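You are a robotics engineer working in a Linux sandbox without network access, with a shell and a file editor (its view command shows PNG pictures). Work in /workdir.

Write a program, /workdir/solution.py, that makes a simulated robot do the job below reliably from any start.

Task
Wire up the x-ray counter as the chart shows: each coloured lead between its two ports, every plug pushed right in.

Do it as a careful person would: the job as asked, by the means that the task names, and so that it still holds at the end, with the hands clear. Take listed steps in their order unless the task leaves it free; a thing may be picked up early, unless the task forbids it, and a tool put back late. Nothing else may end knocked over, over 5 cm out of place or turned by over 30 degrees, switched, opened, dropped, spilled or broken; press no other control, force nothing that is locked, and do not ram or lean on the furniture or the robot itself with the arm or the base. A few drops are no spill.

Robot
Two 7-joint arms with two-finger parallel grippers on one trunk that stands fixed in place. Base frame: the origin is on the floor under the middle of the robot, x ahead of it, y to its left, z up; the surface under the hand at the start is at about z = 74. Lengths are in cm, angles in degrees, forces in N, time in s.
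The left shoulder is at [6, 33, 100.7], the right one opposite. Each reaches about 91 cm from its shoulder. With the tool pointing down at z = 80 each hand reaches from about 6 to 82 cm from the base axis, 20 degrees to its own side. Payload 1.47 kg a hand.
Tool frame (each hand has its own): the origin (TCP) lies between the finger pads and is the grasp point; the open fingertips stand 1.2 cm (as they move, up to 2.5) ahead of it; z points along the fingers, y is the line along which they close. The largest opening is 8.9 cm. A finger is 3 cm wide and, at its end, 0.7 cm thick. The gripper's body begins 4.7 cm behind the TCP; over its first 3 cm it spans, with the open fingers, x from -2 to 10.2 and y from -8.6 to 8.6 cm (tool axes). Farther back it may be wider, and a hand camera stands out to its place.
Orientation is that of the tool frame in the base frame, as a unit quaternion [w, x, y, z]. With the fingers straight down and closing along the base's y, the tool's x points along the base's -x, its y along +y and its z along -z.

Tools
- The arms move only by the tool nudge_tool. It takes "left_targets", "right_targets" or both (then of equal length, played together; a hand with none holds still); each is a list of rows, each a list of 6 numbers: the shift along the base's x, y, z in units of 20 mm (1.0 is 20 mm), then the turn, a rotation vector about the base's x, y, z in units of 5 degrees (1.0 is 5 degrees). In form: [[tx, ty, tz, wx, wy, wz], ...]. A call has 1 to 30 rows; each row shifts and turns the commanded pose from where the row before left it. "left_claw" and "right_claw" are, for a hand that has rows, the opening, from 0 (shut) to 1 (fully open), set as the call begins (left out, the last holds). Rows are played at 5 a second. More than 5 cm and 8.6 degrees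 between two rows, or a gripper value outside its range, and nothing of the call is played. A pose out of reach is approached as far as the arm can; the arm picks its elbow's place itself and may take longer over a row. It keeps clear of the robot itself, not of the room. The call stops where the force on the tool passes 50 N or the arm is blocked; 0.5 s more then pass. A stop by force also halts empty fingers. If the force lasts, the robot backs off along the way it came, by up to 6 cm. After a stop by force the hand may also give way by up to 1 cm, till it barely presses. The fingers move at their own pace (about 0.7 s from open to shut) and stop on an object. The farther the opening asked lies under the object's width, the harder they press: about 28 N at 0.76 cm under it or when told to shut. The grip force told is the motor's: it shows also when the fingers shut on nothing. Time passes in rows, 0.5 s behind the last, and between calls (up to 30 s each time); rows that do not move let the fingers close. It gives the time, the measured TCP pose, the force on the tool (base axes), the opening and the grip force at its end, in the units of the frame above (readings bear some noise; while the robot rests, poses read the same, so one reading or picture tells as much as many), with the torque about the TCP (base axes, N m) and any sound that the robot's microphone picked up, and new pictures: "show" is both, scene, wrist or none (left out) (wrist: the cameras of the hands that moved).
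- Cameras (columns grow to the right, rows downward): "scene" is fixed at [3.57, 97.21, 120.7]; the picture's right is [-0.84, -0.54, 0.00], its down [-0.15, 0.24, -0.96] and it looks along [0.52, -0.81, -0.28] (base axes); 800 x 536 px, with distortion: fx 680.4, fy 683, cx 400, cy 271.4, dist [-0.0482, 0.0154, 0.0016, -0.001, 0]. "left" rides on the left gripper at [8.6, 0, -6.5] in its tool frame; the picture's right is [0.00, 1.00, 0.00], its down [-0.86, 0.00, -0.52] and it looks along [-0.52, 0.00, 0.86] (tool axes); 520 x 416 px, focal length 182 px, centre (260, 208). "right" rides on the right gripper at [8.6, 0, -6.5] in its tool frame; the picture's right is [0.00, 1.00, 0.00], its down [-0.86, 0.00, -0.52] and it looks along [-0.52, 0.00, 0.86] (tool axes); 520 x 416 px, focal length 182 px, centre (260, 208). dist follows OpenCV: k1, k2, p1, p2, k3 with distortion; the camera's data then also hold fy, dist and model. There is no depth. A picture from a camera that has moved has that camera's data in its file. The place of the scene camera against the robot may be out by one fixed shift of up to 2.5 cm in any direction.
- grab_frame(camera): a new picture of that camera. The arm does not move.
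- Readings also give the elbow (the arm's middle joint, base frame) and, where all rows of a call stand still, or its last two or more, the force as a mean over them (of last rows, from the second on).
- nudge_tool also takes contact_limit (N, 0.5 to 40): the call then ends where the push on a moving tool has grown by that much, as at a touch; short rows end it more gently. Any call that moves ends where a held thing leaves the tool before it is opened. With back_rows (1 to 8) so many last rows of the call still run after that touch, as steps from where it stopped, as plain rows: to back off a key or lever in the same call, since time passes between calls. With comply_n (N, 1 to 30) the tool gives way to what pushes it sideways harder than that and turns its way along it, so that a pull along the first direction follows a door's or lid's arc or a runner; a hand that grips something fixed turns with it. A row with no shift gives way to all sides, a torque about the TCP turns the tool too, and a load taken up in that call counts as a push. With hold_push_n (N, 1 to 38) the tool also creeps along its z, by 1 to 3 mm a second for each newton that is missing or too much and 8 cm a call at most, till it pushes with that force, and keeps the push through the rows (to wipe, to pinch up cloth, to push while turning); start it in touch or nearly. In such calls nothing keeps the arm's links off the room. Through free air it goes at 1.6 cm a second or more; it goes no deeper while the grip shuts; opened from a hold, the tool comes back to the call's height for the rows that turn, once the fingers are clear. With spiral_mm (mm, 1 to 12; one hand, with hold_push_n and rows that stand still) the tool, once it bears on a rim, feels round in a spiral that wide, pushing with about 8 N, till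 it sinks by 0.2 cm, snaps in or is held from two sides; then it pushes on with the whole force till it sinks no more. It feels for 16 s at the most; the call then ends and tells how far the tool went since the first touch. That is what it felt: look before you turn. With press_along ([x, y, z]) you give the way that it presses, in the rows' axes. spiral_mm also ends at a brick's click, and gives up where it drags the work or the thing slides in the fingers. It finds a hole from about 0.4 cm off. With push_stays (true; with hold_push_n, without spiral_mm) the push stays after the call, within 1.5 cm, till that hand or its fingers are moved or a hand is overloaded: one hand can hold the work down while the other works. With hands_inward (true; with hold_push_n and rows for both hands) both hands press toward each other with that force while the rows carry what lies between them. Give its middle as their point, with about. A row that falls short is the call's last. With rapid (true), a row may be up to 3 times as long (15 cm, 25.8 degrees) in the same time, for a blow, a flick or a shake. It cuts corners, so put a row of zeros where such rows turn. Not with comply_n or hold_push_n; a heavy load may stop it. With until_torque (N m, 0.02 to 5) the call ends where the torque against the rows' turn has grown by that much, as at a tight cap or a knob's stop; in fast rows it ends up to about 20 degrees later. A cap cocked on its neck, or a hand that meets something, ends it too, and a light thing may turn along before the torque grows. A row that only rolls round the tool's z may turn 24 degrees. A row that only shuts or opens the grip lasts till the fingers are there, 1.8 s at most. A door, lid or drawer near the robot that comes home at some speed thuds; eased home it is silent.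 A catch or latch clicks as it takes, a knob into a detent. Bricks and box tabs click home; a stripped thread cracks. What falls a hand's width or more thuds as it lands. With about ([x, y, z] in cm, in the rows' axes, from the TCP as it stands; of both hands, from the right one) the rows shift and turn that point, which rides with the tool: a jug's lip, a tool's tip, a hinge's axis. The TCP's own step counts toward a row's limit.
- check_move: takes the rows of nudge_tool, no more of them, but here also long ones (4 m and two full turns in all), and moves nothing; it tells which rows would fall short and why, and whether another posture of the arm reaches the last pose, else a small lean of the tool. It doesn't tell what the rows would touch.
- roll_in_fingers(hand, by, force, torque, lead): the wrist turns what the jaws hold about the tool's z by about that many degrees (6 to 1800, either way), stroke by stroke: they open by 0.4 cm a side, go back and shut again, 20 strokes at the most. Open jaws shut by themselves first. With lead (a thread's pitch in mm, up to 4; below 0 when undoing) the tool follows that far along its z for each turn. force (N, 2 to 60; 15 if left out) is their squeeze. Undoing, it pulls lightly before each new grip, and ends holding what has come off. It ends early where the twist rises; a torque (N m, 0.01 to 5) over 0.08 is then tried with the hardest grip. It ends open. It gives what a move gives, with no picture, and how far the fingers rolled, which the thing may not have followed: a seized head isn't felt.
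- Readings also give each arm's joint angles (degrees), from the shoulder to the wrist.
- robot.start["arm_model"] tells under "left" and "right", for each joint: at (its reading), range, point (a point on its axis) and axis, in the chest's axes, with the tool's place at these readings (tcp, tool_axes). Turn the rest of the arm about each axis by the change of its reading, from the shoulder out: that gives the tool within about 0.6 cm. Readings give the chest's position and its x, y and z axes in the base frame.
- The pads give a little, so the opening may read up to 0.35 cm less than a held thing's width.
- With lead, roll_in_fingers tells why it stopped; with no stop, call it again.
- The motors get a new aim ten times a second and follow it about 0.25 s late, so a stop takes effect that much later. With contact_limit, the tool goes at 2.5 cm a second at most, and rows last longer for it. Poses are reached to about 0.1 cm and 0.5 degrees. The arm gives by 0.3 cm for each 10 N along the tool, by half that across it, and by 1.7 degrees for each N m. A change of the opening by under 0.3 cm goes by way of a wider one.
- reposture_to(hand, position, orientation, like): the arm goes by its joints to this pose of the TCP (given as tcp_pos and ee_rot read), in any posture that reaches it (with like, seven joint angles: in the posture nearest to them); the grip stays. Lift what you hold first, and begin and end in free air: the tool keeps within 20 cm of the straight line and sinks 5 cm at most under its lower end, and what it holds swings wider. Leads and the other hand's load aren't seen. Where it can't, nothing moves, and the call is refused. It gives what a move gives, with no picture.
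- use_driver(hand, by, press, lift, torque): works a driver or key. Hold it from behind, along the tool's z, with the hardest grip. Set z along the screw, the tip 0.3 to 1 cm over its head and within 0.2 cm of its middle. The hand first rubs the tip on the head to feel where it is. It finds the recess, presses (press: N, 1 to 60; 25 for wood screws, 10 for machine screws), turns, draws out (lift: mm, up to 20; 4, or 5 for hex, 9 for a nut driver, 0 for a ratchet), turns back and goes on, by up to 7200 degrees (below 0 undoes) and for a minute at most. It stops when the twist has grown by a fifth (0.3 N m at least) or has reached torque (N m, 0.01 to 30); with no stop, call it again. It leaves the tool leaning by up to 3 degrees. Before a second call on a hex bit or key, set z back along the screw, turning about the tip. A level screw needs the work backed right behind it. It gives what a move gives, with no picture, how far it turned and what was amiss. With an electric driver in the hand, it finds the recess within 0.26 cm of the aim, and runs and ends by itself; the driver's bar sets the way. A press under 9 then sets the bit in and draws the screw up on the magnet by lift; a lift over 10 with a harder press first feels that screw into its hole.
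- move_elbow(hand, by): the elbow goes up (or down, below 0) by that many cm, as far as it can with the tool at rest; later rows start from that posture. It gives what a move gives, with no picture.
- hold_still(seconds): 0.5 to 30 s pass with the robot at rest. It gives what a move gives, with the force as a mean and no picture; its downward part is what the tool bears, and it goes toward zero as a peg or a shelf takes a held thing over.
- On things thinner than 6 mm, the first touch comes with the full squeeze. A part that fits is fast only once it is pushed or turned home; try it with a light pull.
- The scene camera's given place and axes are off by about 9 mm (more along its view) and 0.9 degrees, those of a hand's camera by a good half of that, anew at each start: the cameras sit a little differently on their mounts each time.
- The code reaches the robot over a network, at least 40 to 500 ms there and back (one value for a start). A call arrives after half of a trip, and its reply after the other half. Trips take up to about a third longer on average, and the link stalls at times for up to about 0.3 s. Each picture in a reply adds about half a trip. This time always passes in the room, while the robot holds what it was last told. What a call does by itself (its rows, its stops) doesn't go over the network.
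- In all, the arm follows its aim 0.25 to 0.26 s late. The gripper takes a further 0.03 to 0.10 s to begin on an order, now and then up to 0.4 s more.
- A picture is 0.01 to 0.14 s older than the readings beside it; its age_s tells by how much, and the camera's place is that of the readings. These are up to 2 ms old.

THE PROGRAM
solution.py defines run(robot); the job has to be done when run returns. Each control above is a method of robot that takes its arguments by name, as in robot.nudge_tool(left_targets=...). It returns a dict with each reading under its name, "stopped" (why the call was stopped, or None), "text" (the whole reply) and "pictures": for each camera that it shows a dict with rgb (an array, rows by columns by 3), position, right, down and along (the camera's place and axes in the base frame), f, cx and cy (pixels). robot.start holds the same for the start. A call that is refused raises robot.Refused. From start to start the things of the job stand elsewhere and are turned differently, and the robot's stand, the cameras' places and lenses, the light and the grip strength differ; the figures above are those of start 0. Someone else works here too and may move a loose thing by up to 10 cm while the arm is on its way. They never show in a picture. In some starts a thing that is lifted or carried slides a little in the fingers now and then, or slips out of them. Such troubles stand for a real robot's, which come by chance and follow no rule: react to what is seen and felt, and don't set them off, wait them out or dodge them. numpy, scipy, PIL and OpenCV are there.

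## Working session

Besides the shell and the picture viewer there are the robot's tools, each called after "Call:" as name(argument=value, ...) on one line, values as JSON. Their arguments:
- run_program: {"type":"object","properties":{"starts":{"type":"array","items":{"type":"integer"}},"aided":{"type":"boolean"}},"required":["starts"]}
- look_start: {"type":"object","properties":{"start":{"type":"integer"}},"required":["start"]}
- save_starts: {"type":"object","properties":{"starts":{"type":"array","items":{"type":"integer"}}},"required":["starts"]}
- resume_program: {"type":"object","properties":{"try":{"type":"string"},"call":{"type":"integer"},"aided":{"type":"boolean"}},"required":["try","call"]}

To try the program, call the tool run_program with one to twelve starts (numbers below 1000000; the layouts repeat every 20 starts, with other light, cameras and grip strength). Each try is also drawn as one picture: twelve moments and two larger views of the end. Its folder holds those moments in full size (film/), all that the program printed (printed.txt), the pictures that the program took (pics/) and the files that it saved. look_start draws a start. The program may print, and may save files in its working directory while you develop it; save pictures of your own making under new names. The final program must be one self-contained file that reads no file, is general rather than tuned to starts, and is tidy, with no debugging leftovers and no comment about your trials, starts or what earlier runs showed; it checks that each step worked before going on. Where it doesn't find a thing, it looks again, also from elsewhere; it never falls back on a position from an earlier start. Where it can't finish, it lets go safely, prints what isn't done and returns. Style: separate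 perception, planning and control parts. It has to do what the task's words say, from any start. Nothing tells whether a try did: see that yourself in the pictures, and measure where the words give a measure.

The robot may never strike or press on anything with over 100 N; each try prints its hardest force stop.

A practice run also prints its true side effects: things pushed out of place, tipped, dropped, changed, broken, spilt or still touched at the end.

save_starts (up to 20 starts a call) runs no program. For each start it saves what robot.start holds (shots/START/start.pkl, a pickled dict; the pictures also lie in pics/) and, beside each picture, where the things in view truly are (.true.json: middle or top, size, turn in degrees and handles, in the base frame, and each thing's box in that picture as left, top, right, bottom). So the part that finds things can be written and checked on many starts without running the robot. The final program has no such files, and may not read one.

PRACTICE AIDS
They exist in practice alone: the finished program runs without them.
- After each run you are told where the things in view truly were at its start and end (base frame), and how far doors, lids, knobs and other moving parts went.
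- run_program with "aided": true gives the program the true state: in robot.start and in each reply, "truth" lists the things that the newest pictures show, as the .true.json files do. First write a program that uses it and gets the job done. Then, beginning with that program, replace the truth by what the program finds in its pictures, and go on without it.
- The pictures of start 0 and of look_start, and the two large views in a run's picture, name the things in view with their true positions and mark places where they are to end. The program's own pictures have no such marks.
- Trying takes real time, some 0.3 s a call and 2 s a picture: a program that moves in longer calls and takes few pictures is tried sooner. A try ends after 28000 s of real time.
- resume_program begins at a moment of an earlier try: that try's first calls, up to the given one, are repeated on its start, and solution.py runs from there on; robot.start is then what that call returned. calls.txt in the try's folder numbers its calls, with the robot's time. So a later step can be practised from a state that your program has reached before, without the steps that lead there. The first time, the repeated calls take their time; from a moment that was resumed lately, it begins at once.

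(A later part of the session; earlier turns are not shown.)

```bash
cd /workdir && cat src/d_plan.py
```

```text
# ----------------------------------------------------------------------------------------------
# Planning: the arm's posture
# ----------------------------------------------------------------------------------------------

WRIST_LENGTH = 24.7  # from the TCP back to where the wrist bends
ELBOW_RANGE = (7.0, 55.0)  # out from the robot's middle
ELBOW_WALL_GAP = 6.0
UPPER_ARM_TWIST = 55.0


def wrist_angles(hand, pose):
    """Yaw, tilt and roll of the tool, the yaw counted within the turn that this wrist allows."""
    yaw, roll, pitch = Rotation.from_matrix(pose.R @ tool_attitude(0).T).as_euler("ZXY", degrees=True)
    middle = 110.0 * SIDE[hand]
    return np.array([middle + wrap(yaw - middle), -pitch, roll])


def between(hand, start, goal, step, angle):
    """Poses on the straight way from start (left out) to goal, at most a step and an angle apart."""
    first, last = wrist_angles(hand, start), wrist_angles(hand, goal)
    count = max(1, int(np.ceil(np.linalg.norm(goal.p - start.p) / step)),
                int(np.ceil(1.1 * np.linalg.norm(last - first) / angle)))
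    return [Pose(start.p + (goal.p - start.p) * k / count, tool_attitude(*(first + (last - first) * k / count)))
            for k in range(1, count + 1)]


def path_through(hand, start, waypoints, step, angle):
    return [pose for a, b in zip([start, *waypoints], waypoints) for pose in between(hand, a, b, step, angle)]


class Linkage:
    """An arm's chain of joints, from which its posture along a move is foreseen."""

    def __init__(self, reply, hand):
        model = reply["arm_model"][hand]
        chest = Pose(np.array(reply["chest position"], float), np.array(reply["chest axes"], float).T)
        self.hand = hand
        self.zero, self.limits = np.array(model["at"], float), np.array(model["range"], float)
        self.points, self.axes = chest.to_outer(model["point"]), unit(np.array(model["axis"]) @ chest.R.T)
        self.tool = chest @ Pose(np.array(model["tcp"], float), np.array(model["tool_axes"], float).T)

    def reaches(self, pose, spare=0.0):
        """Whether the pose leaves the elbow neither folded nor stretched, and the wrist within its turn."""
        span = pose.to_outer([0.0, 0.0, -WRIST_LENGTH]) - self.points[0]
        turned = SIDE[self.hand] * (wrist_angles(self.hand, pose)[0] - bearing(span))
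        return within(np.linalg.norm(span), (20.0 + spare, 63.0 - spare)) and within(turned, (-8.0, 340.0))

    def chain(self, angles):
        """The tool's pose, the joints' places, and how the tool moves with each joint."""
        turns = Rotation.from_rotvec(self.axes * (angles - self.zero)[:, None], degrees=True).as_matrix()
        frame, points, axes = BASE, [], []
        for point, axis, R in zip(self.points, self.axes, turns):
            points.append(frame.to_outer(point))
            axes.append(frame.R @ axis)
            frame = frame @ Pose(point - R @ point, R)
        tool, points = frame @ self.tool, np.array(points)
        return tool, points, np.vstack([np.cross(axes, tool.p - points).T, np.transpose(axes)])

    def solve(self, angles, pose):
        """The posture that reaches a nearby pose with the least motion of the joints, as the robot does."""
        for _ in range(2):
            tool, _, jacobian = self.chain(angles)
            miss = np.r_[pose.p - tool.p, Rotation.from_matrix(pose.R @ tool.R.T).as_rotvec()]
            angles = angles + np.degrees(np.linalg.pinv(jacobian) @ miss)
        return angles

    def follow(self, angles, path):
        return list(itertools.accumulate(path, self.solve, initial=angles))[1:]

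    def swings(self, angles, sign):
        """The postures, 8 degrees apart, that follow when the elbow swings one way with the tool at rest."""
        tool, _, jacobian = self.chain(angles)
        way = sign * np.linalg.svd(jacobian)[2][-1]
        for _ in range(30):
            idle = np.linalg.svd(self.chain(angles)[2])[2][-1]
            way = idle * np.sign(idle @ way)
            angles = self.solve(angles + 8.0 * way, tool)
            yield angles

    def overhang(self, angles, crate):
        """Above 0 where the elbow sticks out too far, or comes near the wall or the other arm."""
        elbow = self.chain(angles)[1][3]
        outward = SIDE[self.hand] * elbow[1]
        wall_gap = crate.to_local(elbow)[1] - NEAR_WALL[1][1]
        return max(ELBOW_RANGE[0] - outward, outward - ELBOW_RANGE[1], ELBOW_WALL_GAP - wall_gap)

    def strain(self, angles, crate):
        """Above 0 where the elbow overhangs, a joint is near its stop or the upper arm is wound up."""
        past_stop = np.maximum(self.limits[:, 0] - angles, angles - self.limits[:, 1]).max()
        return max(self.overhang(angles, crate), past_stop / 3 + 1, (abs(angles[2]) - UPPER_ARM_TWIST) / 10)


def plan_swing(linkage, crate, angles, path):
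    """The postures through which to swing the elbow before the path; None if it would overhang anyway."""
    def worst(measure, start):
        return max(measure(posture, crate) for posture in linkage.follow(start, path))

    least, best = worst(linkage.strain, angles), []
    allowed = max(linkage.strain(angles, crate), 0.0) + 0.5
    for sign in (1.0, -1.0) if least > 0.0 else ():
        postures = list(itertools.takewhile(lambda posture: linkage.strain(posture, crate) < allowed,
                                            linkage.swings(angles, sign)))
        for count, posture in enumerate(postures, 1):
            strain = max(worst(linkage.strain, posture), -2.5) + 0.05 * count
            if strain < least - 0.1:
                least, best = strain, postures[:count][::-4][::-1]
    overhang = worst(linkage.overhang, best[-1] if best else angles)
    return best if overhang < max(linkage.overhang(angles, crate), 1.5) + 0.3 else None


# ----------------------------------------------------------------------------------------------
# Planning: room for the hand
# ----------------------------------------------------------------------------------------------

TRAVEL_HEIGHT = 10.5  # of the TCP over the board: the fingers then pass over every lead
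NARROW = 2.5  # the opening with which an empty hand travels


def surface_points(part, spacing):
    points = []
    for a, b, c in part[ConvexHull(part).simplices]:
        n = int(np.ceil(max(np.linalg.norm(b - a), np.linalg.norm(c - a), np.linalg.norm(c - b)) / spacing))
        points += [a + (b - a) * i / n + (c - a) * j / n for i in range(n + 1) for j in range(n + 1 - i)]
    cells = np.unique(np.round(np.array(points) / spacing), axis=0, return_index=True)[1]
    return np.vstack([part, np.array(points)[cells]])


@functools.lru_cache(maxsize=None)
def body_points():
    return np.vstack([surface_points(part, 1.1) for part in body_parts()])


@functools.lru_cache(maxsize=None)
def hand_points(opening):
    return np.vstack([body_points(), *(surface_points(part, 0.7) for part in finger_parts(opening))])


def plug_points(colour, grip):
    ring = np.c_[np.zeros(len(RING)), PLUG_RADIUS * RING][::3]
    points = np.vstack([ring, ring - [BARREL_END, 0, 0], [[PIN_LENGTH[colour], 0, 0]]])
    return grip.plug_in_tool.to_outer(points)


class Room:
    """Where a hand can be: within its arm's reach, and clear of the units, seated plugs, wall and trunk."""

    def __init__(self, rig, seated_ports, linkage):
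        self.rig, self.linkage, self.hand = rig, linkage, linkage.hand
        boxes = {name: list(solids) for name, solids in SOLIDS.items()}
        boxes["crate"].append(NEAR_WALL)
        for port in seated_ports:
            name, y = PORTS[port]
            boxes[name].append(((-5.5, 0), (y - 0.7, y + 0.7), (PORT_HEIGHT - 0.7, PORT_HEIGHT + 0.7)))
        self.solids = [(rig.units[name], np.array(boxes[name])) for name in boxes] + [(BASE, np.array([TRUNK]))]

    def clearance(self, tool, points):
        least = np.inf
        for frame, boxes in self.solids:
            local = (frame.inverse() @ tool).to_outer(points)[:, None]
            gaps = np.maximum(boxes[..., 0] - local, local - boxes[..., 1])
            distance = np.linalg.norm(np.maximum(gaps, 0), axis=-1) + np.minimum(gaps.max(axis=-1), 0)
            least = min(least, distance.min())
        return float(least)

    def admits(self, tool, opening, margin, spare_reach=0.0):
        return self.linkage.reaches(tool, spare_reach) and self.clearance(tool, hand_points(opening)) > margin


def plan_route(room, start, goal, points):
    """Waypoints to the goal: straight if there is room, else by way of the front or over the top."""
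    crate = room.rig.crate

    def out(pose, distance):
        return pose.shifted(crate.axis * min(0.0, -distance - crate.to_local(pose.p)[0]))

    def up(pose):
        return pose.shifted(UP * max(0.0, room.rig.board_z + 22.0 - pose.p[2]))

    def spare(route):
        """The least room on the way, less a margin that narrows near tight ends."""
        return min(room.clearance(pose, points)
                   - min(1.5, *(gap - 0.1 + 0.15 * np.linalg.norm(pose.p - end.p) for end, gap in ends))
                   for pose in path_through(room.hand, start, route, 1.5, 7.0))

    ends = [(pose, room.clearance(pose, points)) for pose in (start, goal)]
    routes = [[goal], [out(goal, 10), goal], [out(start, 11), out(goal, 11), goal],
              [out(start, 14), out(goal, 14), goal], [up(start), up(goal), goal],
              [out(start, 12), up(out(start, 12)), up(out(goal, 12)), out(goal, 12), goal]]
    spares = []
    for route in routes:
        spares.append(spare(route))
        if spares[-1] >= 0:
            return route
    return routes[int(np.argmax(spares))]


def rise_pose(room, pose, points):
    """Where to go from a low pose to reach the travelling height: up, and outward if need be."""
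    rise = UP * max(0.0, room.rig.board_z + TRAVEL_HEIGHT - pose.p[2])
    start = min(room.clearance(pose, points), 0.8) - 0.1

    def spare(goal):
        return min(room.clearance(pose.shifted((goal.p - pose.p) * k / 6), points) for k in range(1, 7))

    goals = [pose.shifted(rise - outward * room.rig.crate.axis) for outward in (0.0, 1.0, 2.0, 3.5, 6.0)]
    return next((goal for goal in goals if spare(goal) >= start), max(goals, key=spare))


# ----------------------------------------------------------------------------------------------
# Planning: where to look from
# ----------------------------------------------------------------------------------------------

def aim_camera(eye, target, distance, yaw, tilt, roll=0.0, aside=26.0):
    """The tool's pose that sees the target `aside` degrees from the fingers' direction."""
    axes = tool_attitude(yaw, tilt, roll)
    sight = axes @ np.array([-np.sin(np.radians(aside)), 0.0, np.cos(np.radians(aside))])
    return Pose(target - distance * sight - axes @ eye.mount.p, axes)


def easy_yaw(hand, crate, y):
    """Facing the panels, but turned outward toward the board's ends, where the wrist needs that."""
    outward = SIDE[hand] * crate.to_outer([-12.0, y, 0.0])[1]
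    return crate.yaw + SIDE[hand] * max(0.0, 1.6 * (outward - 17.0))


def survey_poses(eye, crate, y):
    """Views of the panels from several sides, from which the camera's true place follows."""
    side, target = SIDE[eye.hand], crate.to_outer([0.0, y, PORT_HEIGHT])
    return [aim_camera(eye, target, distance, crate.yaw + side * yaw, tilt, side * roll)
            for distance, yaw, tilt, roll in ((28, 0, 22, 0), (20, -15, 39, 20), (21, 30, 34, -20), (25, 0, 8, 0))]


def parking_pose(hand, crate, work_y):
    """Over its own end of the board, out of the way of the other hand, which works at `work_y`."""
    y = max(44.0, work_y + 30.0) if hand == "left" else -25.0
    crowded = abs(y - work_y) < 27.0
    return Pose(crate.to_outer([-12.0, y, 36.0 if crowded else 23.0]),
                tool_attitude(easy_yaw(hand, crate, y) + 20.0 * SIDE[hand]))


def chart_poses(eye, crate):
    """Views over the units of the back of the table, where a chart can stand."""
    return [aim_camera(eye, crate.to_outer([30.0, y, 17.0]), distance, crate.yaw + yaw, 42.0, aside=18.0)
            for y, distance, yaw in ((42, 40, 12), (36, 48, 0), (50, 38, 25), (15, 46, -10), (-10, 50, -25))]


def overview_pose(eye, crate, y, x):
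    """From high above: the board's front part and the plugs in the panels."""
    return aim_camera(eye, crate.to_outer([x, y, 0.0]), 29.0, easy_yaw(eye.hand, crate, y), -10.0, aside=10.0)


def plug_view_pose(room, eye, plug, other_view=None):
    """A pose that looks down on the plug, from above or from well beside another view; or None."""
    frame = level_pose(*barrel_middle(plug), plug.yaw)

    def cost(offset):
        along, across, height = offset
        apart = abs(abs(across - frame.to_local(other_view.camera().p)[1]) - 9.0) if other_view else 0.0
        return 0.6 * height + 0.4 * abs(along) + 0.5 * abs(across) + 1.5 * apart

    offsets = itertools.product((0, -3, -6, -9, 5), np.arange(-15.0, 15.1, 1.5), (17, 22, 28))
    poses = (aim_camera(eye, frame.to_outer([along, across, 0.0]), height, plug.yaw, 0.0, aside=0.0)
             for along, across, height in sorted(offsets, key=cost))
    return next((pose for pose in poses if room.admits(pose, NARROW, 1.0, 2.0)), None)


# ----------------------------------------------------------------------------------------------
# Planning: grasps
# ----------------------------------------------------------------------------------------------

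GRIP_TILT, GRIP_SETBACK = 16.0, 2.6
LEAST_BITE = 0.12  # with less, the shutting fingers ride up over the barrel
GRASP_TILTS = (GRIP_TILT, 24.0, 32.0, 6.0, 0.0, -8.0)
GRASP_ROLLS = (0, 3, 5, 8, 12, 17, 22, -5, -12, -20)  # above 0: leaning away from the panels
FLOOR_GAP, OVER_CABLE, EDGE_GAP = 0.07, 0.48, 0.35
SLIM = 2.0  # the least opening that passes round a plug


@dataclass(frozen=True)
class Grasp:
    tool: Pose
    opening: float
    grip: Grip
    slant: np.ndarray  # level shift of the way down for each cm that the fingers are above the plug
    parting: tuple  # if other leads lie close by: where the fingers land shut, and where they open
    cost: float

    def lifted(self, height):
        """The pose from which the fingers come down beside the plug."""
        normal = self.tool.R @ self.grip.plug_in_tool.R[:, 2]
        return self.tool.shifted(height * normal + max(0.0, height - 2 * PLUG_RADIUS) * self.slant)

    @property
    def poses(self):
        return [*map(self.lifted, (0.0, 1.4, 2.2, 3.0)),
                *(pose.shifted(height * UP) for pose in self.parting for height in (0.0, 3.0))]


@dataclass(frozen=True)
class Load:
    """A plug in the fingers, with the pose in which it lay and a view of that place from above."""
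    colour: str
    grip: Grip
    origin: Pose
    view: ColourView


def other_colours(colour):
    return [other for other in COLOURS if other != colour]


@functools.lru_cache(maxsize=None)
def sole_points(opening):
    """Points of the fingers that may meet the floor as they shut from this opening."""
    sides = np.linspace(-1.0, 1.0, 9)
    return np.vstack([corners(FINGER_HALF_WIDTH * sides, (opening / 2 + FINGER_THICKNESS) * sides, (FINGER_TIP,)),
                      *finger_parts(opening)])


def floor_gap(rig, tool, opening):
    points = tool.to_outer(sole_points(opening))
    return (points[:, 2] - rig.floor_z(points, EDGE_GAP)).min()


def grasp_pose(rig, plug, setback, tilt, roll, opening, gap):
    """The tool's pose round the plug, as deep as the board or the table lets the open fingers go."""
    frame = Pose(plug.p, plug.R @ turn("x", roll))
    deepest = -Grip(setback, 0.0, tilt).edge[:, 2].min() - PLUG_RADIUS - 0.1
    tool = frame @ Grip(setback, deepest, tilt).tool_in_plug
    return tool.shifted(frame.R[:, 2] * max(0.0, gap - floor_gap(rig, tool, opening)) / frame.R[2, 2])


def catch_risk(view, colour, plug, floor, setback, opening):
    """How much lead lies where the fingers would pinch it to the plug, and how much under them."""
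    xs, reach = (-setback - 1.0, -setback + 0.7), opening / 2 + FINGER_THICKNESS + 0.2
    others, z = other_colours(colour), floor + CABLE_RADIUS
    across = lead_cover(view, plug, (xs[0], -setback + 2.2), (-0.5, 0.5), plug.p[2] + PLUG_RADIUS, others)
    beside = sum(lead_cover(view, plug, xs, ys, z, others) for ys in ((-0.9, -0.6), (0.6, 0.9)))
    under = sum(lead_cover(view, plug, xs, ys, z) for ys in ((-reach, -0.95), (0.95, reach)))
    return across + beside, under


def bare_spot(view, colour, plug, floor):
    """Where shut fingers can land ahead of the pin: the lead that lies in their way, and the spot's x and y."""
    def cover(x, y):
        return sum(lead_cover(view, plug, xs, ys, floor + CABLE_RADIUS, other_colours(colour))
                   for xs, ys in (((x - 0.2, x + 1.6), (y - 0.9, y + 0.9)), ((-BARREL_END, x), (-0.4, 0.4))))

    spots = itertools.product(PIN_LENGTH[colour] + np.array([0.5, 2.0]), (0.0, 0.7, -0.7, 1.4, -1.4))
    return min((cover(x, y) + 0.005 * (x + abs(y)), x, y) for x, y in spots)


def list_grasps(rig, colour, plug, view):
    """Ways to grasp a loose plug: from above, or by sliding along it, which parts the leads beside it."""
    floor = rig.floor_z(barrel_middle(plug))
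    away = 1.0 if plug.R[:, 1] @ rig.crate.axis > 0 else -1.0
    in_way, ahead, aside = bare_spot(view, colour, plug, floor)
    forward, left, _ = turn("z", plug.yaw).T
    for setback, opening in itertools.product((GRIP_SETBACK, 2.35, 2.0, 1.4), (NARROW, SLIM)):
        pinched, under = catch_risk(view, colour, plug, floor, setback, opening)
        for gap, tilt, roll in itertools.product((FLOOR_GAP, OVER_CABLE), GRASP_TILTS, GRASP_ROLLS):
            tool = grasp_pose(rig, plug, setback, tilt, away * roll, opening, gap)
            grip = Grip.between(tool, plug)
            if grip.bite < LEAST_BITE + 0.05:
                continue
            cost = (3.0 * (not grip.suits_plugging) - 3.0 * min(grip.bite, 0.4) + 0.02 * abs(roll)
                    + 0.04 * abs(tilt - GRIP_TILT) + 1.2 * abs(setback - GRIP_SETBACK) - 0.4 * opening)
            risk = 10.0 * (pinched + under * (gap == FLOOR_GAP))
            yield Grasp(tool, opening, grip, np.zeros(3), (), cost + risk)
            yield Grasp(tool, opening, grip, -rig.crate.axis, (), cost + risk + 0.1)
            opened = tool.shifted((ahead - grip.edge[0, 0]) * forward)
            landed = opened.shifted(aside * left)
            if gap == FLOOR_GAP and tilt >= GRIP_TILT and min(floor_gap(rig, pose, opening)
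                                                              for pose in (landed, opened)) > 0.0:
                yield Grasp(tool, opening, grip, np.zeros(3), (landed, opened), cost + 0.5 + 10.0 * in_way)


def plan_grasp(room, colour, plug, view):
    """The best grasp of a loose plug that touches no unit, or None."""
    for grasp in sorted(list_grasps(room.rig, colour, plug, view), key=lambda grasp: grasp.cost):
        if (grasp.tool.to_outer(body_points())[:, 2].min() > room.rig.board_z + 1.5
                and all(room.admits(pose, grasp.opening, 0.35) for pose in grasp.poses)):
            return grasp
    return None


def plugging_pose(port, grip, gap):
    """The tool's pose with the plug in line with the port and its shoulder `gap` short of it."""
    return (port @ grip.tool_in_plug).shifted(-gap * port.axis)


def pressing_pose(port, gap):
    """The tool's pose with the fingers' front corners astride the boot, `gap` behind a seated barrel."""
    corner = Grip(0.0, 0.0, GRIP_TILT).edge[1]
    return plugging_pose(port, Grip(BARREL_END + corner[0], -corner[2], GRIP_TILT), gap)


def plan_resting_place(room, load, y, tethers):
    """Where to lay a held plug down near `y`: much as it lay, clear of other leads and easy to grasp.

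    It is not drawn away from the `tethers`, the ports that hold its lead.
    """
    rig, side = room.rig, SIDE[room.hand]
    origin_x = rig.crate.to_local(load.origin.p)[0]
    heading = side * (wrist_angles(room.hand, Pose(load.origin.p, tool_attitude(load.origin.yaw)))[0] - rig.crate.yaw)

    def place(x, shift, turned):
        plug = rig.crate @ level_pose(x, y + shift, 0.0, side * max(min(heading, 110.0) - turned, 0.0))
        return plug.shifted(UP * (rig.floor_z(barrel_middle(plug)) + PLUG_RADIUS - plug.p[2]))

    def cost(spot):
        x, shift, turned = spot
        plug = place(*spot)
        cover = lead_cover(load.view, plug, (-BOOT_END, PIN_LENGTH[load.colour]), (-1.7, 1.7),
                           rig.board_z + CABLE_RADIUS, other_colours(load.colour))
        on_edge = not rig.is_level(plug.to_outer(corners((0.0, -BOOT_END), (-2.0, 2.0), (0.0,))), 1.0)
        pull = sum(max(0.0, np.linalg.norm(plug.p - port.p) - np.linalg.norm(load.origin.p - port.p))
                   for port in tethers)
        return cover + 20.0 * on_edge + pull + 0.3 * abs(x - origin_x) + 0.6 * abs(shift) + 0.05 * turned

    spots = itertools.product(np.arange(-17.0, -6.9, 0.5), np.arange(-6.0, 6.1, 1.5), (0.0, 25.0, 50.0))
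    regrasp = Grip(GRIP_SETBACK, 2.2, GRIP_TILT)
    return next((plug for plug in itertools.starmap(place, sorted(spots, key=cost))
                 if room.admits(plug @ regrasp.tool_in_plug, SLIM, 0.8, 2.5)
                 and room.admits(plug @ load.grip.tool_in_plug, SLIM, 0.8)), place(-12.0, 0.0, 0.0))


def likely_end(rig, spots, anchors):
    """Where a lead whose plug does not show may end: over the table's edge, or far from its other end."""
    places = np.array([spot.p for spot in spots])
    depths = rig.crate.to_local(places)[:, 0]
    if depths.min() < -23.0:
        return places[depths.argmin()] - 5.0 * rig.crate.axis
    anchor = np.mean(anchors or places, axis=0)
    end = places[np.linalg.norm(places - anchor, axis=1).argmax()]
    return end + 5.0 * unit(end - anchor)


def plan_haul(room, view, colour, spots, end):
    """The tool's poses for pinching a cable near its loose end, and for laying that end in the open."""
    rig, others = room.rig, other_colours(colour)

    def pinch_cost(spot):
        crowded = (lead_cover(view, spot, (-1.7, 1.7), (-1.9, 1.9), spot.p[2], others)
                   + sum(lead_cover(view, spot, (-2.0, 2.0), ys, spot.p[2], [colour]) for ys in ((-1, -0.5), (0.5, 1))))
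        distance = np.linalg.norm(spot.p - end)
        return distance + 10.0 * crowded + 30.0 * (distance < 4.0)

    def release_cost(place):
        crowded = lead_cover(view, place, (-2.0, 9.0), (-1.7, 1.7), rig.board_z + CABLE_RADIUS, others)
        return crowded + 0.3 * abs(rig.crate.to_local(place.p)[0] + 11.5)

    for spot in sorted(spots, key=pinch_cost):
        heading = wrap(spot.yaw + 180.0 * (spot.axis @ (end - spot.p) < 0) - rig.crate.yaw)
        side = np.sign(heading) if within(abs(heading), (30.0, 150.0)) else SIDE[room.hand]
        x, y, _ = rig.crate.to_local(spot.p)
        y = np.clip(y + 0.8 * side * max(0.0, -11.0 - x), BOARD_Y[0] + 10.0, BOARD_Y[1] - 10.0)
        place = min((rig.crate @ level_pose(x, y, FINGER_TIP + 0.6, 90.0 * side) for x in np.arange(-16.0, -8.9)),
                    key=release_cost)
        for yaw, turned in itertools.product((spot.yaw, spot.yaw + 180.0), (wrap(90.0 * side - heading), 0.0)):
            pinch = Pose(spot.p + UP * (FINGER_TIP - CABLE_RADIUS + FLOOR_GAP), tool_attitude(yaw))
            release = Pose(place.p, tool_attitude(yaw + turned))
            swing = wrist_angles(room.hand, release)[0] - wrist_angles(room.hand, pinch)[0]
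            if abs(swing - turned) < 1.0 and floor_gap(rig, pinch, SLIM) > 0.0 and all(
                    room.admits(pose.shifted(height * UP), SLIM, 0.4) for pose in (pinch, release) for height in (0.0, 5.0)):
                return pinch, release
    return None


# ----------------------------------------------------------------------------------------------
# Planning: the order of the work
# ----------------------------------------------------------------------------------------------

# Along the crate's y: where each hand can pick a plug up, and where it can push one in.
PICKING_RANGE = {"left": (-24.0, 57.0), "right": (-33.0, 34.0)}
PLUGGING_RANGE = {"left": (-9.0, 45.0), "right": (-30.0, 22.0)}
SNAG_COST, DRAG_COST = 10.0, 3.0


def other_hand(hand):
    return HANDS[1 - HANDS.index(hand)]


def nearer_hand(y):
    return "left" if y > 5.0 else "right"


@dataclass(frozen=True, eq=False)
class Errand:
    """A loose plug and the port it belongs in, with their places in the crate's frame."""
    colour: str
    plug: Pose
    port: str
    plug_x: float
    plug_y: float
    port_y: float
    hand: str


def choose_hand(rig, plug, port_y, side):
    """If it can, the hand on the `side` of this end of the lead: that one turns the cable into a plain loop."""
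    yaw = wrap(plug.yaw - rig.crate.yaw)
    return min(HANDS, key=lambda hand: (not within(rig.y_of(plug), np.add(PICKING_RANGE[hand], (-5.0, 5.0))),
                                        within(SIDE[hand] * yaw, (-90.0, -25.0)),
                                        not within(port_y, PLUGGING_RANGE[hand]), hand != side))


def list_errands(rig, colour, ports, empty, plugs):
    """Pairs a lead's loose plugs with its empty ports so that its ends do not cross."""
    def errand(plug, port):
        port_y = rig.y_of(rig.port(port))
        hand = choose_hand(rig, plug, port_y, HANDS[ports.index(port)])
        return Errand(colour, plug, port, *rig.crate.to_local(plug.p)[:2], port_y, hand)

    pairings = ([errand(*pair) for pair in zip(plugs, order)] for order in itertools.permutations(empty))
    return min(pairings, key=lambda errands: sum((e.plug_y - e.port_y) ** 2 for e in errands))


def snag(hanging_y, from_y, to_y):
    """1 if a plug carried between these places crosses a hanging cable; less if it only starts near it."""
    if (hanging_y - to_y) * (from_y - to_y) < 0:
        return 0.0
    return float(np.clip(1.0 - (abs(hanging_y - to_y) - abs(from_y - to_y)) / 4.5, 0.0, 1.0))


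def harm(first, later):
    """The cost of doing one errand before another.

    A cable that hangs from its port is in the way of the plugs that have to cross it. And the cables
    are stiff: an end carried toward the other, still loose end pushes that one about.
    """
    if first.colour != later.colour:
        return SNAG_COST * snag(first.port_y, later.plug_y, later.port_y)
    pushed = (first.port_y - first.plug_y) * np.sign(later.plug_y - first.plug_y)
    return max(0.0, pushed - np.clip(-first.plug_x - 3.5, 0.0, 9.0))


def harms_by_first(errands):
    """For each errand, the least harm of doing all of them with that one first."""
    harms = [[harm(first, later) for later in errands] for first in errands]

    @functools.lru_cache(maxsize=None)
    def by_first(left):
        return [sum(harms[i][j] for j in left - {i}) + min(by_first(left - {i}), default=0.0) for i in sorted(left)]

    return by_first(frozenset(range(len(errands))))


def plan_drag(errands, hanging_ys):
    """A plug and the shift along y by which to draw its whole lead to a better place, or None."""
    best = (min(harms_by_first(errands)), None)
    for pulled, trailing in itertools.permutations(errands, 2):
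        for shift in np.sign(pulled.plug_y - trailing.plug_y) * np.arange(4.0, 25.0):
            if pulled.colour == trailing.colour and within(pulled.plug_y + shift, PICKING_RANGE[pulled.hand]):
                after = [replace(e, plug_y=e.plug_y + shift * (e.colour == pulled.colour)) for e in errands]
                snags = sum(snag(y, pulled.plug_y, pulled.plug_y + shift) for y in hanging_ys)
                cost = min(harms_by_first(after)) + SNAG_COST * snags + DRAG_COST + 0.05 * abs(shift)
                if cost < best[0]:
                    best = (cost, (pulled, shift))
    return best[1]


def next_errand(errands, attempts, hand):
    """The one that does least harm, unless it keeps failing; among equals, the hand at work goes on."""
    costs = [harm + 0.3 * (errand.hand != hand) + 100.0 * (attempts[errand.port] // 5)
             for errand, harm in zip(errands, harms_by_first(errands))]
    return errands[int(np.argmin(costs))]
```

```bash
cd /workdir && sed -n 1,340p src/e_control.py
```

```text
# ----------------------------------------------------------------------------------------------
# Control: one arm
# ----------------------------------------------------------------------------------------------

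STILL = [0.0] * 6
ASTRIDE = 0.85  # the opening that clears a plug's boot, but not its barrel
PLUG_HELD, CABLE_HELD = (1.15, 1.5), (0.05, 0.8)  # what the opening reads
ARM_STIFFNESS = 20.0  # N per cm, toward the panel
ARM_SAG = 0.25  # cm that the hand would sink for each cm of push toward the panel


class Hitch(Exception):
    """A step did not work; the job looks again and retries."""


def row_between(a, b):
    spin = Rotation.from_matrix(b.R @ a.R.T).as_rotvec(degrees=True)
    return [float(value) for value in (*(b.p - a.p) / 2.0, *spin / 5.0)]


class Arm:
    """Moves one hand and keeps its latest readings, its camera and its own measure of the rig."""

    def __init__(self, robot, hand):
        self.robot, self.hand = robot, hand
        self.reply = robot.start
        self.eye, self.linkage = Eye(robot.start, hand), Linkage(robot.start, hand)
        self.rig = None
        self.load = None
        self.sounds = Counter()
        self.knocks = 0

    @property
    def pose(self):
        return tool_pose(self.reply, self.hand)

    @property
    def opening(self):
        return float(self.reply[self.hand + "_gripper_width"])

    @property
    def force(self):
        return np.array(self.reply.get(self.hand + "_mean force", self.reply[self.hand + "_ft_force"]))

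    @property
    def points(self):
        points = hand_points(round(self.opening * 4) / 4)
        return np.vstack([points, plug_points(self.load.colour, self.load.grip)]) if self.load else points

    def take(self, reply):
        self.reply = reply
        heard = " ".join(line for line in reply["text"].splitlines() if line.startswith("heard"))
        self.sounds.update(sound for sound in ("snap", "pop") if sound in heard)

    def play(self, rows, opening=None, look=False, **options):
        """Plays the rows. Returns why they were stopped, or None."""
        if opening is not None:
            options[self.hand + "_claw"] = float(np.clip(opening / FULL_OPENING, 0.0, 1.0))
        for first in range(0, len(rows), 30):
            show = "wrist" if look and first + 30 >= len(rows) else "none"
            self.take(self.robot.nudge_tool(**{self.hand + "_targets": rows[first:first + 30]}, show=show, **options))
            if self.reply["stopped"]:
                break
        return self.reply["stopped"]

    def rows_along(self, waypoints, step):
        rows, last = [], self.pose
        for waypoint in waypoints:
            if np.abs(row_between(last, waypoint)).max() > 0.005:
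                for pose in between(self.hand, last, waypoint, step, np.clip(2.4 * step, 3.0, 8.0)):
                    rows.append(row_between(last, pose))
                    last = pose
                rows.append(STILL)
        return rows + [STILL]

    def suit_posture(self, *waypoints):
        """Swings the elbow, with the hand at rest in free air, if the way ahead would strain the arm."""
        angles = np.array(self.reply[self.hand + "_joint angles"], float)
        path = path_through(self.hand, self.pose, waypoints, 4.0, 10.0)
        postures = plan_swing(self.linkage, self.rig.crate, angles, path)
        if postures is None:
            raise Hitch(f"the {self.hand} elbow has no room on that way")
        position, orientation = self.reply[self.hand + "_tcp_pos"], self.reply[self.hand + "_ee_rot"]
        for posture in postures:
            self.take(self.robot.reposture_to(hand=self.hand, position=position, orientation=orientation,
                                              like=posture.tolist()))
            if self.reply["stopped"]:
                self.knocks += 1
                raise Hitch(f"the {self.hand} elbow was stopped")

    def move(self, *waypoints, step=4.0, opening=None, look=False):
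        """Goes through free air; with `look`, returns the view from the last waypoint."""
        start = self.pose
        stopped = self.play(self.rows_along(waypoints, step) + [STILL] * look, opening, look)
        if stopped and ("blocked" in stopped or "limit" in stopped):
            self.knocks += 1
            self.back_off([start, *path_through(self.hand, start, waypoints, 2.0, 5.0)])
        if stopped:
            raise Hitch(f"the {self.hand} hand was {stopped.split(';')[0]}")
        if np.linalg.norm(self.pose.p - waypoints[-1].p) > 1.5:
            raise Hitch(f"the {self.hand} hand fell short of its goal")
        return ColourView(self.eye, self.reply) if look else None

    def back_off(self, path):
        """Goes a few steps back along the path on which the arm has met something."""
        reached = int(np.argmin([np.linalg.norm(row_between(self.pose, pose)) for pose in path]))
        self.play(self.rows_along([path[max(0, reached - 4)]], 1.5))

    def line_up(self, goal, free_axis, tolerance=0.06):
        """Corrects the pose until it is right across `free_axis`; along it, less care is taken."""
        for _ in range(5):
            error = goal.p - self.pose.p
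            along = error @ free_axis
            turned = 5.0 * np.linalg.norm(row_between(self.pose, goal)[3:])
            if np.linalg.norm(error - along * free_axis) < tolerance and abs(along) < 0.3 and turned < 1.0:
                break
            self.move(goal, step=1.5)
            tolerance += 0.015

    def feel_to(self, *waypoints, limit=4.0, step=0.3):
        """Goes slowly to the last waypoint or to the first touch. Returns whether it touched."""
        return bool(self.play(self.rows_along(waypoints, step), contact_limit=limit))

    def feel_down(self, goal):
        """Like feel_to, but goes on if the hand has stayed high without touching anything."""
        if not self.feel_to(goal) and self.pose.p[2] > goal.p[2] + 0.08:
            self.feel_to(goal)

    def push(self, way, force):
        """Pushes level along `way`, starting in touch or nearly."""
        self.play([STILL] * 12, hold_push_n=force, press_along=unit(way + ARM_SAG * UP).tolist())

    def ease_off(self, way):
        """Draws back until the hand no longer pushes."""
        for _ in range(3):
            push = -self.force @ way
            if push < 4.0:
                break
            back = self.pose.shifted(-(way + ARM_SAG * UP) * push / ARM_STIFFNESS / 2)
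            self.play([row_between(self.pose, back)] * 2 + [STILL] * 3)

    def set_opening(self, opening):
        self.play([STILL] * 2, opening)

    def let_go(self, opening=NARROW):
        self.load = None
        self.set_opening(opening)


# ----------------------------------------------------------------------------------------------
# Control: what is known of the leads
# ----------------------------------------------------------------------------------------------

RIGHT_IN = 0.3  # a plug that shows farther out of its socket than this is pressed again
MOST_FUMBLES = 2


class Progress:
    """The chart's wiring, the plugs that are in their ports, and where the others lie."""

    def __init__(self):
        self.wiring = {}  # colour: its two ports, the left one first
        self.gaps = {}  # port with a plug in it: how far that plug last showed from right in
        self.fast = set()  # ports whose plugs are known to be right in
        self.loose = {colour: [] for colour in COLOURS}
        self.fumbles = Counter()  # by colour: failed grasps since the lead was last moved
        self.attempts = Counter()

    def colour_of(self, port):
        return next(colour for colour, ports in self.wiring.items() if port in ports)

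    def filled(self, colour):
        return [port for port in self.wiring[colour] if port in self.gaps]

    def empty(self, colour):
        return [port for port in self.wiring[colour] if port not in self.gaps]

    def unfinished(self):
        return [(colour, port) for colour, ports in self.wiring.items() for port in ports if port not in self.fast]

    def lost(self):
        return [colour for colour in COLOURS if len(self.loose[colour]) < len(self.empty(colour))]

    def is_awkward(self, colour):
        """Whether a plug of this lead cannot be grasped as it lies."""
        return self.fumbles[colour] >= MOST_FUMBLES

    def forget(self, colour, plug):
        self.loose[colour] = [other for other in self.loose[colour] if other is not plug]

    def note_ports(self, view, rig):
        for colour, ports in self.wiring.items():
            for port in (port for port in ports if shows_port(view, rig.port(port))):
                gap = plug_gap(view, colour, rig.port(port))
                if gap is None or gap > RIGHT_IN:
                    self.fast.discard(port)
                if gap is None:
                    self.gaps.pop(port, None)
                else:
                    self.gaps[port] = gap

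    def note_plugs(self, view, rig, colour):
        """Updates the places of this colour's loose plugs, and returns those that are in view."""
        count = len(self.empty(colour))
        seen = find_loose_plugs(view, rig, colour, self.filled(colour))[:count] if count else []
        for plug in seen:
            nearest = min(self.loose[colour], key=lambda other: np.linalg.norm(other.p - plug.p), default=None)
            if nearest is not None and np.linalg.norm(nearest.p - plug.p) < 15.0:
                self.forget(colour, nearest)
        self.loose[colour] = (seen + self.loose[colour])[:count]
        return seen

    def note_all(self, view, rig):
        self.note_ports(view, rig)
        for colour in COLOURS:
            self.note_plugs(view, rig, colour)

    def errands(self, rig):
        return [errand for colour, ports in self.wiring.items()
                for errand in list_errands(rig, colour, ports, self.empty(colour), self.loose[colour])]


# ----------------------------------------------------------------------------------------------
# Control: the job
# ----------------------------------------------------------------------------------------------

MOST_STEPS, MOST_ATTEMPTS, MOST_DRAGS, MOST_SEARCHES, MOST_KNOCKS = 70, 12, 6, 5, 4
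PUSH_FORCE, PRESS_FORCE = 20.0, 22.0


class Job:
    def __init__(self, robot):
        self.robot = robot
        self.troubles = (Hitch, robot.Refused)
        self.arms = {hand: Arm(robot, hand) for hand in HANDS}
        self.arm = self.arms["left"]  # the one at work
        self.progress = Progress()
        self.drags = self.searches = 0

    # Moving about

    def room(self, arm):
        return Room(arm.rig, self.progress.gaps, arm.linkage)

    def travel(self, arm, goal, *onward, later=(), look=False, opening=None):
        """Takes the hand over the leads and round the units to the goal, then straight onward.

        The arm gets a posture that also suits the poses which it is to reach `later`.
        """
        room = self.room(arm)
        if arm.pose.p[2] < arm.rig.board_z + TRAVEL_HEIGHT - 0.5:
            arm.move(rise_pose(room, arm.pose, arm.points), step=2.0)
        route = plan_route(room, arm.pose, goal, arm.points) + list(onward)
        arm.suit_posture(*route, *later)
        return arm.move(*route, step=2.5 if arm.load else 4.0, look=look, opening=opening)

    def descend(self, arm, goal, **options):
        """Travels to a low pose by way of the place above it."""
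        return self.travel(arm, rise_pose(self.room(arm), goal, arm.points), goal, **options)

    def park(self, arm, work_y):
        goal = parking_pose(arm.hand, arm.rig.crate, work_y)
        if np.linalg.norm(goal.p - arm.pose.p) > 3.0:
            self.travel(arm, goal, opening=NARROW)

    def take_turn(self, hand, *ys):
        """Parks the other hand clear of these places along the crate, and returns this one's arm."""
        self.park(self.arms[other_hand(hand)], min(ys) if hand == "left" else max(ys))
        self.arm = self.arms[hand]
        return self.arm

    # Looking

    def find_rig(self):
        """Finds the board, from other places too if need be, and has each hand survey it."""
        views = [View(arm.eye, self.robot.start) for arm in self.arms.values()]
        for shift in ([-6.0, 5.0, 0.0], [6.0, 8.0, 3.0], [0.0, 0.0, 0.0]):
            crate = find_board(views)
            for arm in self.arms.values():
                arm.rig = Rig({"crate": crate, "detector": crate @ level_pose(0, DETECTOR_Y, 0, 0)})
            try:
                self.survey(self.take_turn("right", 0.0), 0.0)
                self.survey(self.take_turn("left", 13.0), 13.0)
                return
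            except self.troubles as trouble:
                print(f"Looking again: {trouble}.")
            views = [self.travel(arm, tool_pose(self.robot.start, hand).shifted(shift), look=True)
                     for hand, arm in self.arms.items()]
        raise Hitch("the counter was not found")

    def survey(self, arm, y):
        """Finds both units, and calibrates this hand's camera on their sockets."""
        view = self.travel(arm, survey_poses(arm.eye, arm.rig.crate, y)[0], look=True, opening=NARROW)
        crate = find_unit(view, ports_of("crate"), arm.rig.crate)
        detector = crate and find_unit(view, ports_of("detector"), crate[0] @ level_pose(0, DETECTOR_Y, 0, 0))
        if not detector:
            raise Hitch("the sockets were not found")
        arm.rig = Rig({"crate": crate[0], "detector": detector[0]})
        arm.eye.neutral = board_chroma(view, arm.rig.crate)
        sightings = [(view, {**crate[1], **detector[1]})]
        for pose in survey_poses(arm.eye, arm.rig.crate, y)[1:]:
            view = self.travel(arm, pose, look=True)
            sightings.append((view, track_ports(view, arm.rig, PORTS, 1.2)))
            arm.rig, miss = calibrate(arm.eye, arm.rig, sightings)
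        if miss > 0.5 or min(len(seen) for _, seen in sightings) < 4:
            raise Hitch("the sockets' places do not agree between the views")

    def read_wiring(self):
        """Reads the chart in one picture after another, until two agree."""
        arm = self.take_turn("left", 13.0)
        views = (self.travel(arm, pose, look=True).rgb for pose in chart_poses(arm.eye, arm.rig.crate)
                 if arm.linkage.reaches(pose))
        readings = []
        for rgb in itertools.chain([self.robot.start["pictures"]["scene"]["rgb"]], views):
            reading = read_chart(rgb)
            if reading in readings:
                return reading
            if reading:
                readings.append(reading)
        if len(readings) != 1:
            raise Hitch("the chart could not be read")
        return readings[0]

    def overview(self, arm, y, x=-12.0):
        y = float(np.clip(y, -20.0, 42.0))
        self.take_turn(arm.hand, y)
        return self.travel(arm, overview_pose(arm.eye, arm.rig.crate, y, x), look=True)

    def look_over(self, arm, y, x=-12.0):
        """Looks down on the board and notes the plugs, both in the ports and loose. Returns the view."""
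        view = self.overview(arm, y, x)
        self.progress.note_all(view, arm.rig)
        return view

    def search(self):
        """Looks from one place after another for missing plugs; hauls in a lead whose end does not show."""
        views = []
        for y, x in ((20.0, -12.0), (-2.0, -12.0), (-20.0, -15.0), (-4.0, -20.0), (20.0, -20.0), (42.0, -15.0)):
```

```bash
cd /workdir && sed -n 340,662p src/e_control.py
```

```text
        for y, x in ((20.0, -12.0), (-2.0, -12.0), (-20.0, -15.0), (-4.0, -20.0), (20.0, -20.0), (42.0, -15.0)):
            views.append(self.look_over(self.arms[nearer_hand(y)], y, x))
            if not self.progress.lost():
                return
        self.searches += 1
        rig, lost = self.arm.rig, self.progress.lost()
        colour = lost[self.searches % len(lost)]
        spots = [spot for view in views for spot in find_cable(view, rig, colour)]
        if not spots:
            raise Hitch(f"the {colour} lead was not found")
        anchors = [pose.p for pose in [*map(rig.port, self.progress.filled(colour)), *self.progress.loose[colour]]]
        self.haul(colour, likely_end(rig, spots, anchors))

    def refind_units(self, arm):
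        """Looks whether a unit has been moved, and if so tells both arms its new place."""
        y = 13.0 if arm.hand == "left" else 0.0
        self.take_turn(arm.hand, y)
        view = self.travel(arm, survey_poses(arm.eye, arm.rig.crate, y)[0], look=True)
        for name, known in list(arm.rig.units.items()):
            empty = [port for port in ports_of(name) if port not in self.progress.gaps]
            found = known
            if len(empty) > 1:
                found = (find_unit(view, empty, known) or [known])[0]
            elif empty and (shift := port_shift(view, arm.rig, empty[0], 1.5)) is not None:
                found = known.shifted(shift)
            if np.linalg.norm(found.p - known.p) > 0.5:
                for each in self.arms.values():
                    each.rig.units[name] = each.rig.units[name] @ known.inverse() @ found

    # Handling a lead

    def need(self, plan, colour, purpose):
        """Passes a plan on; where there is none, the lead has to be laid differently first."""
        if plan is None:
            self.progress.fumbles[colour] = MOST_FUMBLES
            raise Hitch(f"there is no room to {purpose} the {colour} plug")
        return plan

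    def measure_plug(self, arm, colour, expected):
        """Looks at a loose plug from above, from the side and from close by.

        Returns its pose, the grasp for it and the view from above.
        """
        room = self.room(arm)
        above = self.need(plug_view_pose(room, arm.eye, expected), colour, "look at")
        top = self.travel(arm, above, look=True, opening=NARROW)
        self.progress.forget(colour, expected)
        seen = self.progress.note_plugs(top, arm.rig, colour)
        flat = min(seen, key=lambda other: np.linalg.norm(other.p - expected.p), default=None)
        if flat is None or np.linalg.norm(flat.p - expected.p) > 6.0 or abs(wrap(flat.yaw - expected.yaw)) > 45.0:
            raise Hitch(f"the {colour} plug is not where it was")
        self.progress.forget(colour, flat)
        views = [top]

        def refit(view):
            views.append(view)
            plug = fit_loose_plug(views, colour, flat, arm.rig.floor_z(barrel_middle(flat)))
            if plug is None:
                raise Hitch(f"the views of the {colour} plug do not agree")
            return plug, self.need(plan_grasp(room, colour, plug, top), colour, "grasp")

        beside = self.need(plug_view_pose(room, arm.eye, flat, top), colour, "look at")
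        _, grasp = refit(self.travel(arm, beside, look=True))
        close = self.descend(arm, grasp.lifted(3.0), later=[grasp.tool], look=True, opening=grasp.opening)
        return *refit(close), top

    def reach_round(self, arm, grasp):
        """Brings the open fingers beside the plug: from above, or from its front along the floor."""
        if grasp.parting:
            landed, opened = grasp.parting
            arm.move(landed.shifted(3.0 * UP), landed.shifted(1.0 * UP), step=1.5, opening=0.0)
            arm.line_up(landed.shifted(1.0 * UP), UP, 0.15)
            arm.feel_down(landed)
            arm.set_opening(grasp.opening)
            arm.feel_to(opened, grasp.tool, step=0.4)
        else:
            arm.move(grasp.lifted(1.3), step=1.5, opening=grasp.opening)
            arm.line_up(grasp.lifted(1.3), UP, 0.12)
        if arm.opening < grasp.opening - 0.5:
            arm.knocks += 1
            raise Hitch(f"the {arm.hand} fingers do not open")
        arm.feel_down(grasp.tool)

    def pick_up(self, arm, colour, expected):
        """Grasps a loose plug and lifts it."""
        plug, grasp, view = self.measure_plug(arm, colour, expected)
        self.progress.fumbles[colour] += 1
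        self.reach_round(arm, grasp)
        if Grip.between(arm.pose, plug).bite < LEAST_BITE:
            raise Hitch(f"the fingers met something beside the {colour} plug")
        arm.set_opening(0.0)
        if not within(arm.opening, PLUG_HELD):
            arm.set_opening(grasp.opening)
            raise Hitch(f"the fingers did not shut on the {colour} plug alone")
        self.progress.fumbles[colour] = 0
        arm.load = Load(colour, Grip.between(arm.pose, plug), plug, view)
        arm.move(grasp.lifted(2.0), step=1.0)

    def put_down(self, arm, y):
        """Lays the held plug on a free spot near this y and lets go."""
        tethers = [arm.rig.port(port) for port in self.progress.filled(arm.load.colour)]
        goal = plan_resting_place(self.room(arm), arm.load, y, tethers) @ arm.load.grip.tool_in_plug
        self.descend(arm, goal.shifted(1.5 * UP))
        arm.feel_to(goal.shifted(-0.2 * UP), limit=3.0)
        arm.let_go(SLIM)

    def put_back(self, arm):
        """Empties the hand: a plug that it still holds goes back to where it lay."""
        if arm.load and arm.opening > CABLE_HELD[0]:
            self.put_down(arm, arm.rig.y_of(arm.load.origin))
        elif arm.load or arm.opening < SLIM - 0.3:
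            arm.let_go(SLIM)

    def drag(self, errand, shift):
        """Draws a whole lead along the board by one of its plugs."""
        arm = self.take_turn(errand.hand, errand.plug_y, errand.plug_y + shift)
        middle = np.mean([arm.rig.y_of(plug) for plug in self.progress.loose[errand.colour]])
        self.pick_up(arm, errand.colour, errand.plug)
        self.progress.loose[errand.colour] = []
        self.put_down(arm, errand.plug_y + shift)
        self.look_over(arm, middle + shift)

    def haul(self, colour, end):
        """Takes a lead by its cable, near this loose end, and lays that end in the open."""
        self.progress.fumbles[colour] = 0
        y = self.arm.rig.crate.to_local(end)[1]
        arm = self.arms[nearer_hand(y)]

        def plan(view):
            poses = plan_haul(self.room(arm), view, colour, find_cable(view, arm.rig, colour), end)
            if poses is None:
                raise Hitch(f"there is no room to pinch the {colour} cable")
            return poses

        pinch, _ = plan(self.look_over(arm, y, -14.0))
        pinch, release = plan(self.descend(arm, pinch.shifted(5.0 * UP), look=True, opening=SLIM))
        way = [pinch.shifted(5.0 * UP), release.shifted(5.0 * UP), release]
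        self.descend(arm, way[0], later=[pinch, *way])
        arm.feel_down(pinch)
        arm.set_opening(0.0)
        if not within(arm.opening, CABLE_HELD):
            raise Hitch(f"the fingers did not shut on the {colour} cable alone")
        self.progress.loose[colour] = []
        arm.feel_to(*way, limit=8.0, step=0.8)
        arm.let_go(SLIM)
        self.look_over(arm, y)

    # Plugging in

    def line_up_with_port(self, arm, port):
        """Brings the held plug's pin close in front of the socket. Returns the socket's pose."""
        colour, grip = arm.load.colour, arm.load.grip
        near, home = (plugging_pose(arm.rig.port(port), grip, gap) for gap in (PIN_LENGTH[colour] + 2.0, 0.0))
        view = self.descend(arm, near, later=[home], look=True)
        if not (within(arm.opening, PLUG_HELD) and sits_as_gripped(view, colour, grip)):
            raise Hitch(f"the {colour} plug has slid in the fingers")
        shift = port_shift(view, arm.rig, port, 0.8)
        if shift is None:
            raise Hitch(f"{port} is not where it was")
        arm.rig.shift_owner(port, shift)
        socket = arm.rig.port(port)
        arm.line_up(plugging_pose(socket, grip, PIN_LENGTH[colour] + 0.6), socket.axis)
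        return socket

    def plug_in(self, arm, port):
        """Feels the held plug's pin into the socket, pushes it home and lets go."""
        socket = self.line_up_with_port(arm, port)
        colour, home, start = arm.load.colour, plugging_pose(socket, arm.load.grip, 0.0), arm.pose

        def entered():
            gap = (home.p - arm.pose.p) @ socket.axis
            return gap < PIN_LENGTH[colour] - 0.2 and within(arm.opening, PLUG_HELD)

        arm.sounds["snap"] = 0
        arm.feel_to(home, step=0.15)
        if not entered() and within(arm.opening, PLUG_HELD):
            arm.play([STILL] * 5, hold_push_n=10.0, spiral_mm=6.0, press_along=socket.axis.tolist())
        if not entered():
            arm.ease_off(socket.axis)
            arm.move(start.shifted(-1.5 * socket.axis), step=1.0)
            raise Hitch(f"the {colour} plug did not find its way into {port}")
        arm.push(socket.axis, PUSH_FORCE)
        self.leave_port(arm, port, felt_home=False)

    def press_home(self, port):
        """Presses a plug that is in its socket by the back of its barrel, where it cannot slip."""
        y = self.arm.rig.y_of(self.arm.rig.port(port))
        arm = self.take_turn(self.arm.hand if within(y, PLUGGING_RANGE[self.arm.hand]) else nearer_hand(y), y)
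        socket = arm.rig.port(port)
        home, behind = pressing_pose(socket, 0.0), pressing_pose(socket, max(self.progress.gaps[port], 0.0) + 0.6)
        self.descend(arm, behind.shifted(2.5 * UP), later=[behind, home], opening=NARROW)
        arm.feel_to(behind)
        arm.line_up(behind, socket.axis, 0.1)
        arm.set_opening(ASTRIDE)
        arm.sounds["snap"] = 0
        arm.feel_to(home, step=0.15)
        arm.push(socket.axis, PRESS_FORCE)
        self.leave_port(arm, port, felt_home=(home.p - arm.pose.p) @ socket.axis < RIGHT_IN)

    def leave_port(self, arm, port, felt_home):
        """Lets go of a plug in its socket, and looks whether all plugs are right in.

        A plug that has just snapped in shows where the panel now is: the units give a little when pushed.
        """
        socket, snapped = arm.rig.port(port), arm.sounds["snap"] > 0
        arm.ease_off(socket.axis)
        arm.let_go()
        self.progress.gaps[port] = 0.0
        if snapped or felt_home:
            self.progress.fast.add(port)
        behind = arm.pose.shifted(-1.5 * socket.axis)
        arm.move(behind, behind.shifted(3.0 * UP), step=1.0)
        view = self.overview(arm, 0.5 * arm.rig.y_of(socket) + 4.5 + 4.0 * SIDE[arm.hand])
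        gap = plug_gap(view, self.progress.colour_of(port), socket)
        if snapped and gap is not None and abs(gap) < 2 * RIGHT_IN:
            arm.rig.shift_owner(port, -gap * socket.axis)
        self.progress.note_all(view, arm.rig)

    def connect(self, errand):
        """Plugs one end in, or, if this hand's hold does not suit that, lays it ready for a new grasp."""
        arm = self.take_turn(errand.hand, errand.plug_y, errand.port_y)
        self.pick_up(arm, errand.colour, errand.plug)
        in_range = within(errand.port_y, PLUGGING_RANGE[arm.hand])
        if in_range and arm.load.grip.suits_plugging:
            self.plug_in(arm, errand.port)
        else:
            y = errand.plug_y if in_range else float(np.clip(errand.plug_y, -16.0, 27.0))
            self.put_down(arm, y)
            self.look_over(arm, y)

    # The whole job

    def step(self):
        """Does the next piece of work. Returns False if there is none."""
        progress, rig = self.progress, self.arm.rig
        if sum(arm.sounds.pop("pop", 0) for arm in self.arms.values()):
            progress.fast.clear()
        for port in progress.gaps:
            if port not in progress.fast and progress.attempts[port] < MOST_ATTEMPTS:
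                progress.attempts[port] += 1
                self.press_home(port)
                return True
        if progress.lost() and self.searches < MOST_SEARCHES:
            self.search()
            return True
        errands = [errand for errand in progress.errands(rig) if progress.attempts[errand.port] < MOST_ATTEMPTS]
        if not errands:
            return False
        drag = plan_drag(errands, [rig.y_of(rig.port(port)) for port in progress.gaps])
        if drag and self.drags < MOST_DRAGS and not progress.is_awkward(drag[0].colour):
            self.drags += 1
            self.drag(*drag)
            return True
        errand = next_errand(errands, progress.attempts, self.arm.hand)
        progress.attempts[errand.port] += 1
        if progress.is_awkward(errand.colour) or progress.attempts[errand.port] % 4 == 0:
            self.haul(errand.colour, barrel_middle(errand.plug))
        else:
            self.connect(errand)
        return True

    def recover(self):
        """Frees the hand after a hitch, and looks at how things stand now."""
        arm = self.arm
        try:
            self.put_back(arm)
            y = arm.rig.y_of(arm.pose)
            self.refind_units(arm)
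            self.look_over(arm, y)
        except self.troubles as trouble:
            print(f"Letting go: {trouble}.")
            arm.let_go(SLIM)

    def wire_up(self):
        """Works until nothing is left to do, and a last look at all ports confirms that."""
        self.find_rig()
        self.progress.wiring = self.read_wiring()
        checked = False
        for _ in range(MOST_STEPS):
            if sum(arm.knocks for arm in self.arms.values()) >= MOST_KNOCKS:
                raise Hitch("the arms keep meeting something")
            try:
                if self.step():
                    checked = False
                elif checked:
                    return
                else:
                    for y in (22.0, -2.0):
                        self.look_over(self.arms[nearer_hand(y)], y)
                    checked = True
            except self.troubles as trouble:
                print(f"Trying again: {trouble}.")
                self.recover()

    def withdraw(self):
        """Leaves both hands empty and clear of the leads."""
        for arm in (self.arm, self.arms[other_hand(self.arm.hand)]):
            try:
                if arm.rig is not None:
                    self.put_back(arm)
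                    self.park(arm, 9.0)
            except self.troubles as trouble:
                print(f"The {arm.hand} hand is not parked: {trouble}.")
                arm.let_go(SLIM)

    def report(self):
        if not self.progress.wiring:
            print("Not done: no lead is plugged in.")
        elif not self.progress.unfinished():
            print("Done: all four leads are right in their ports.")
        for colour, port in self.progress.unfinished():
            print(f"Not done: the {colour} lead is not right in {port}.")


def run(robot):
    job = Job(robot)
    try:
        job.wire_up()
    except job.troubles as trouble:
        print(f"Giving up: {trouble}.")
    finally:
        job.withdraw()
        job.report()
```

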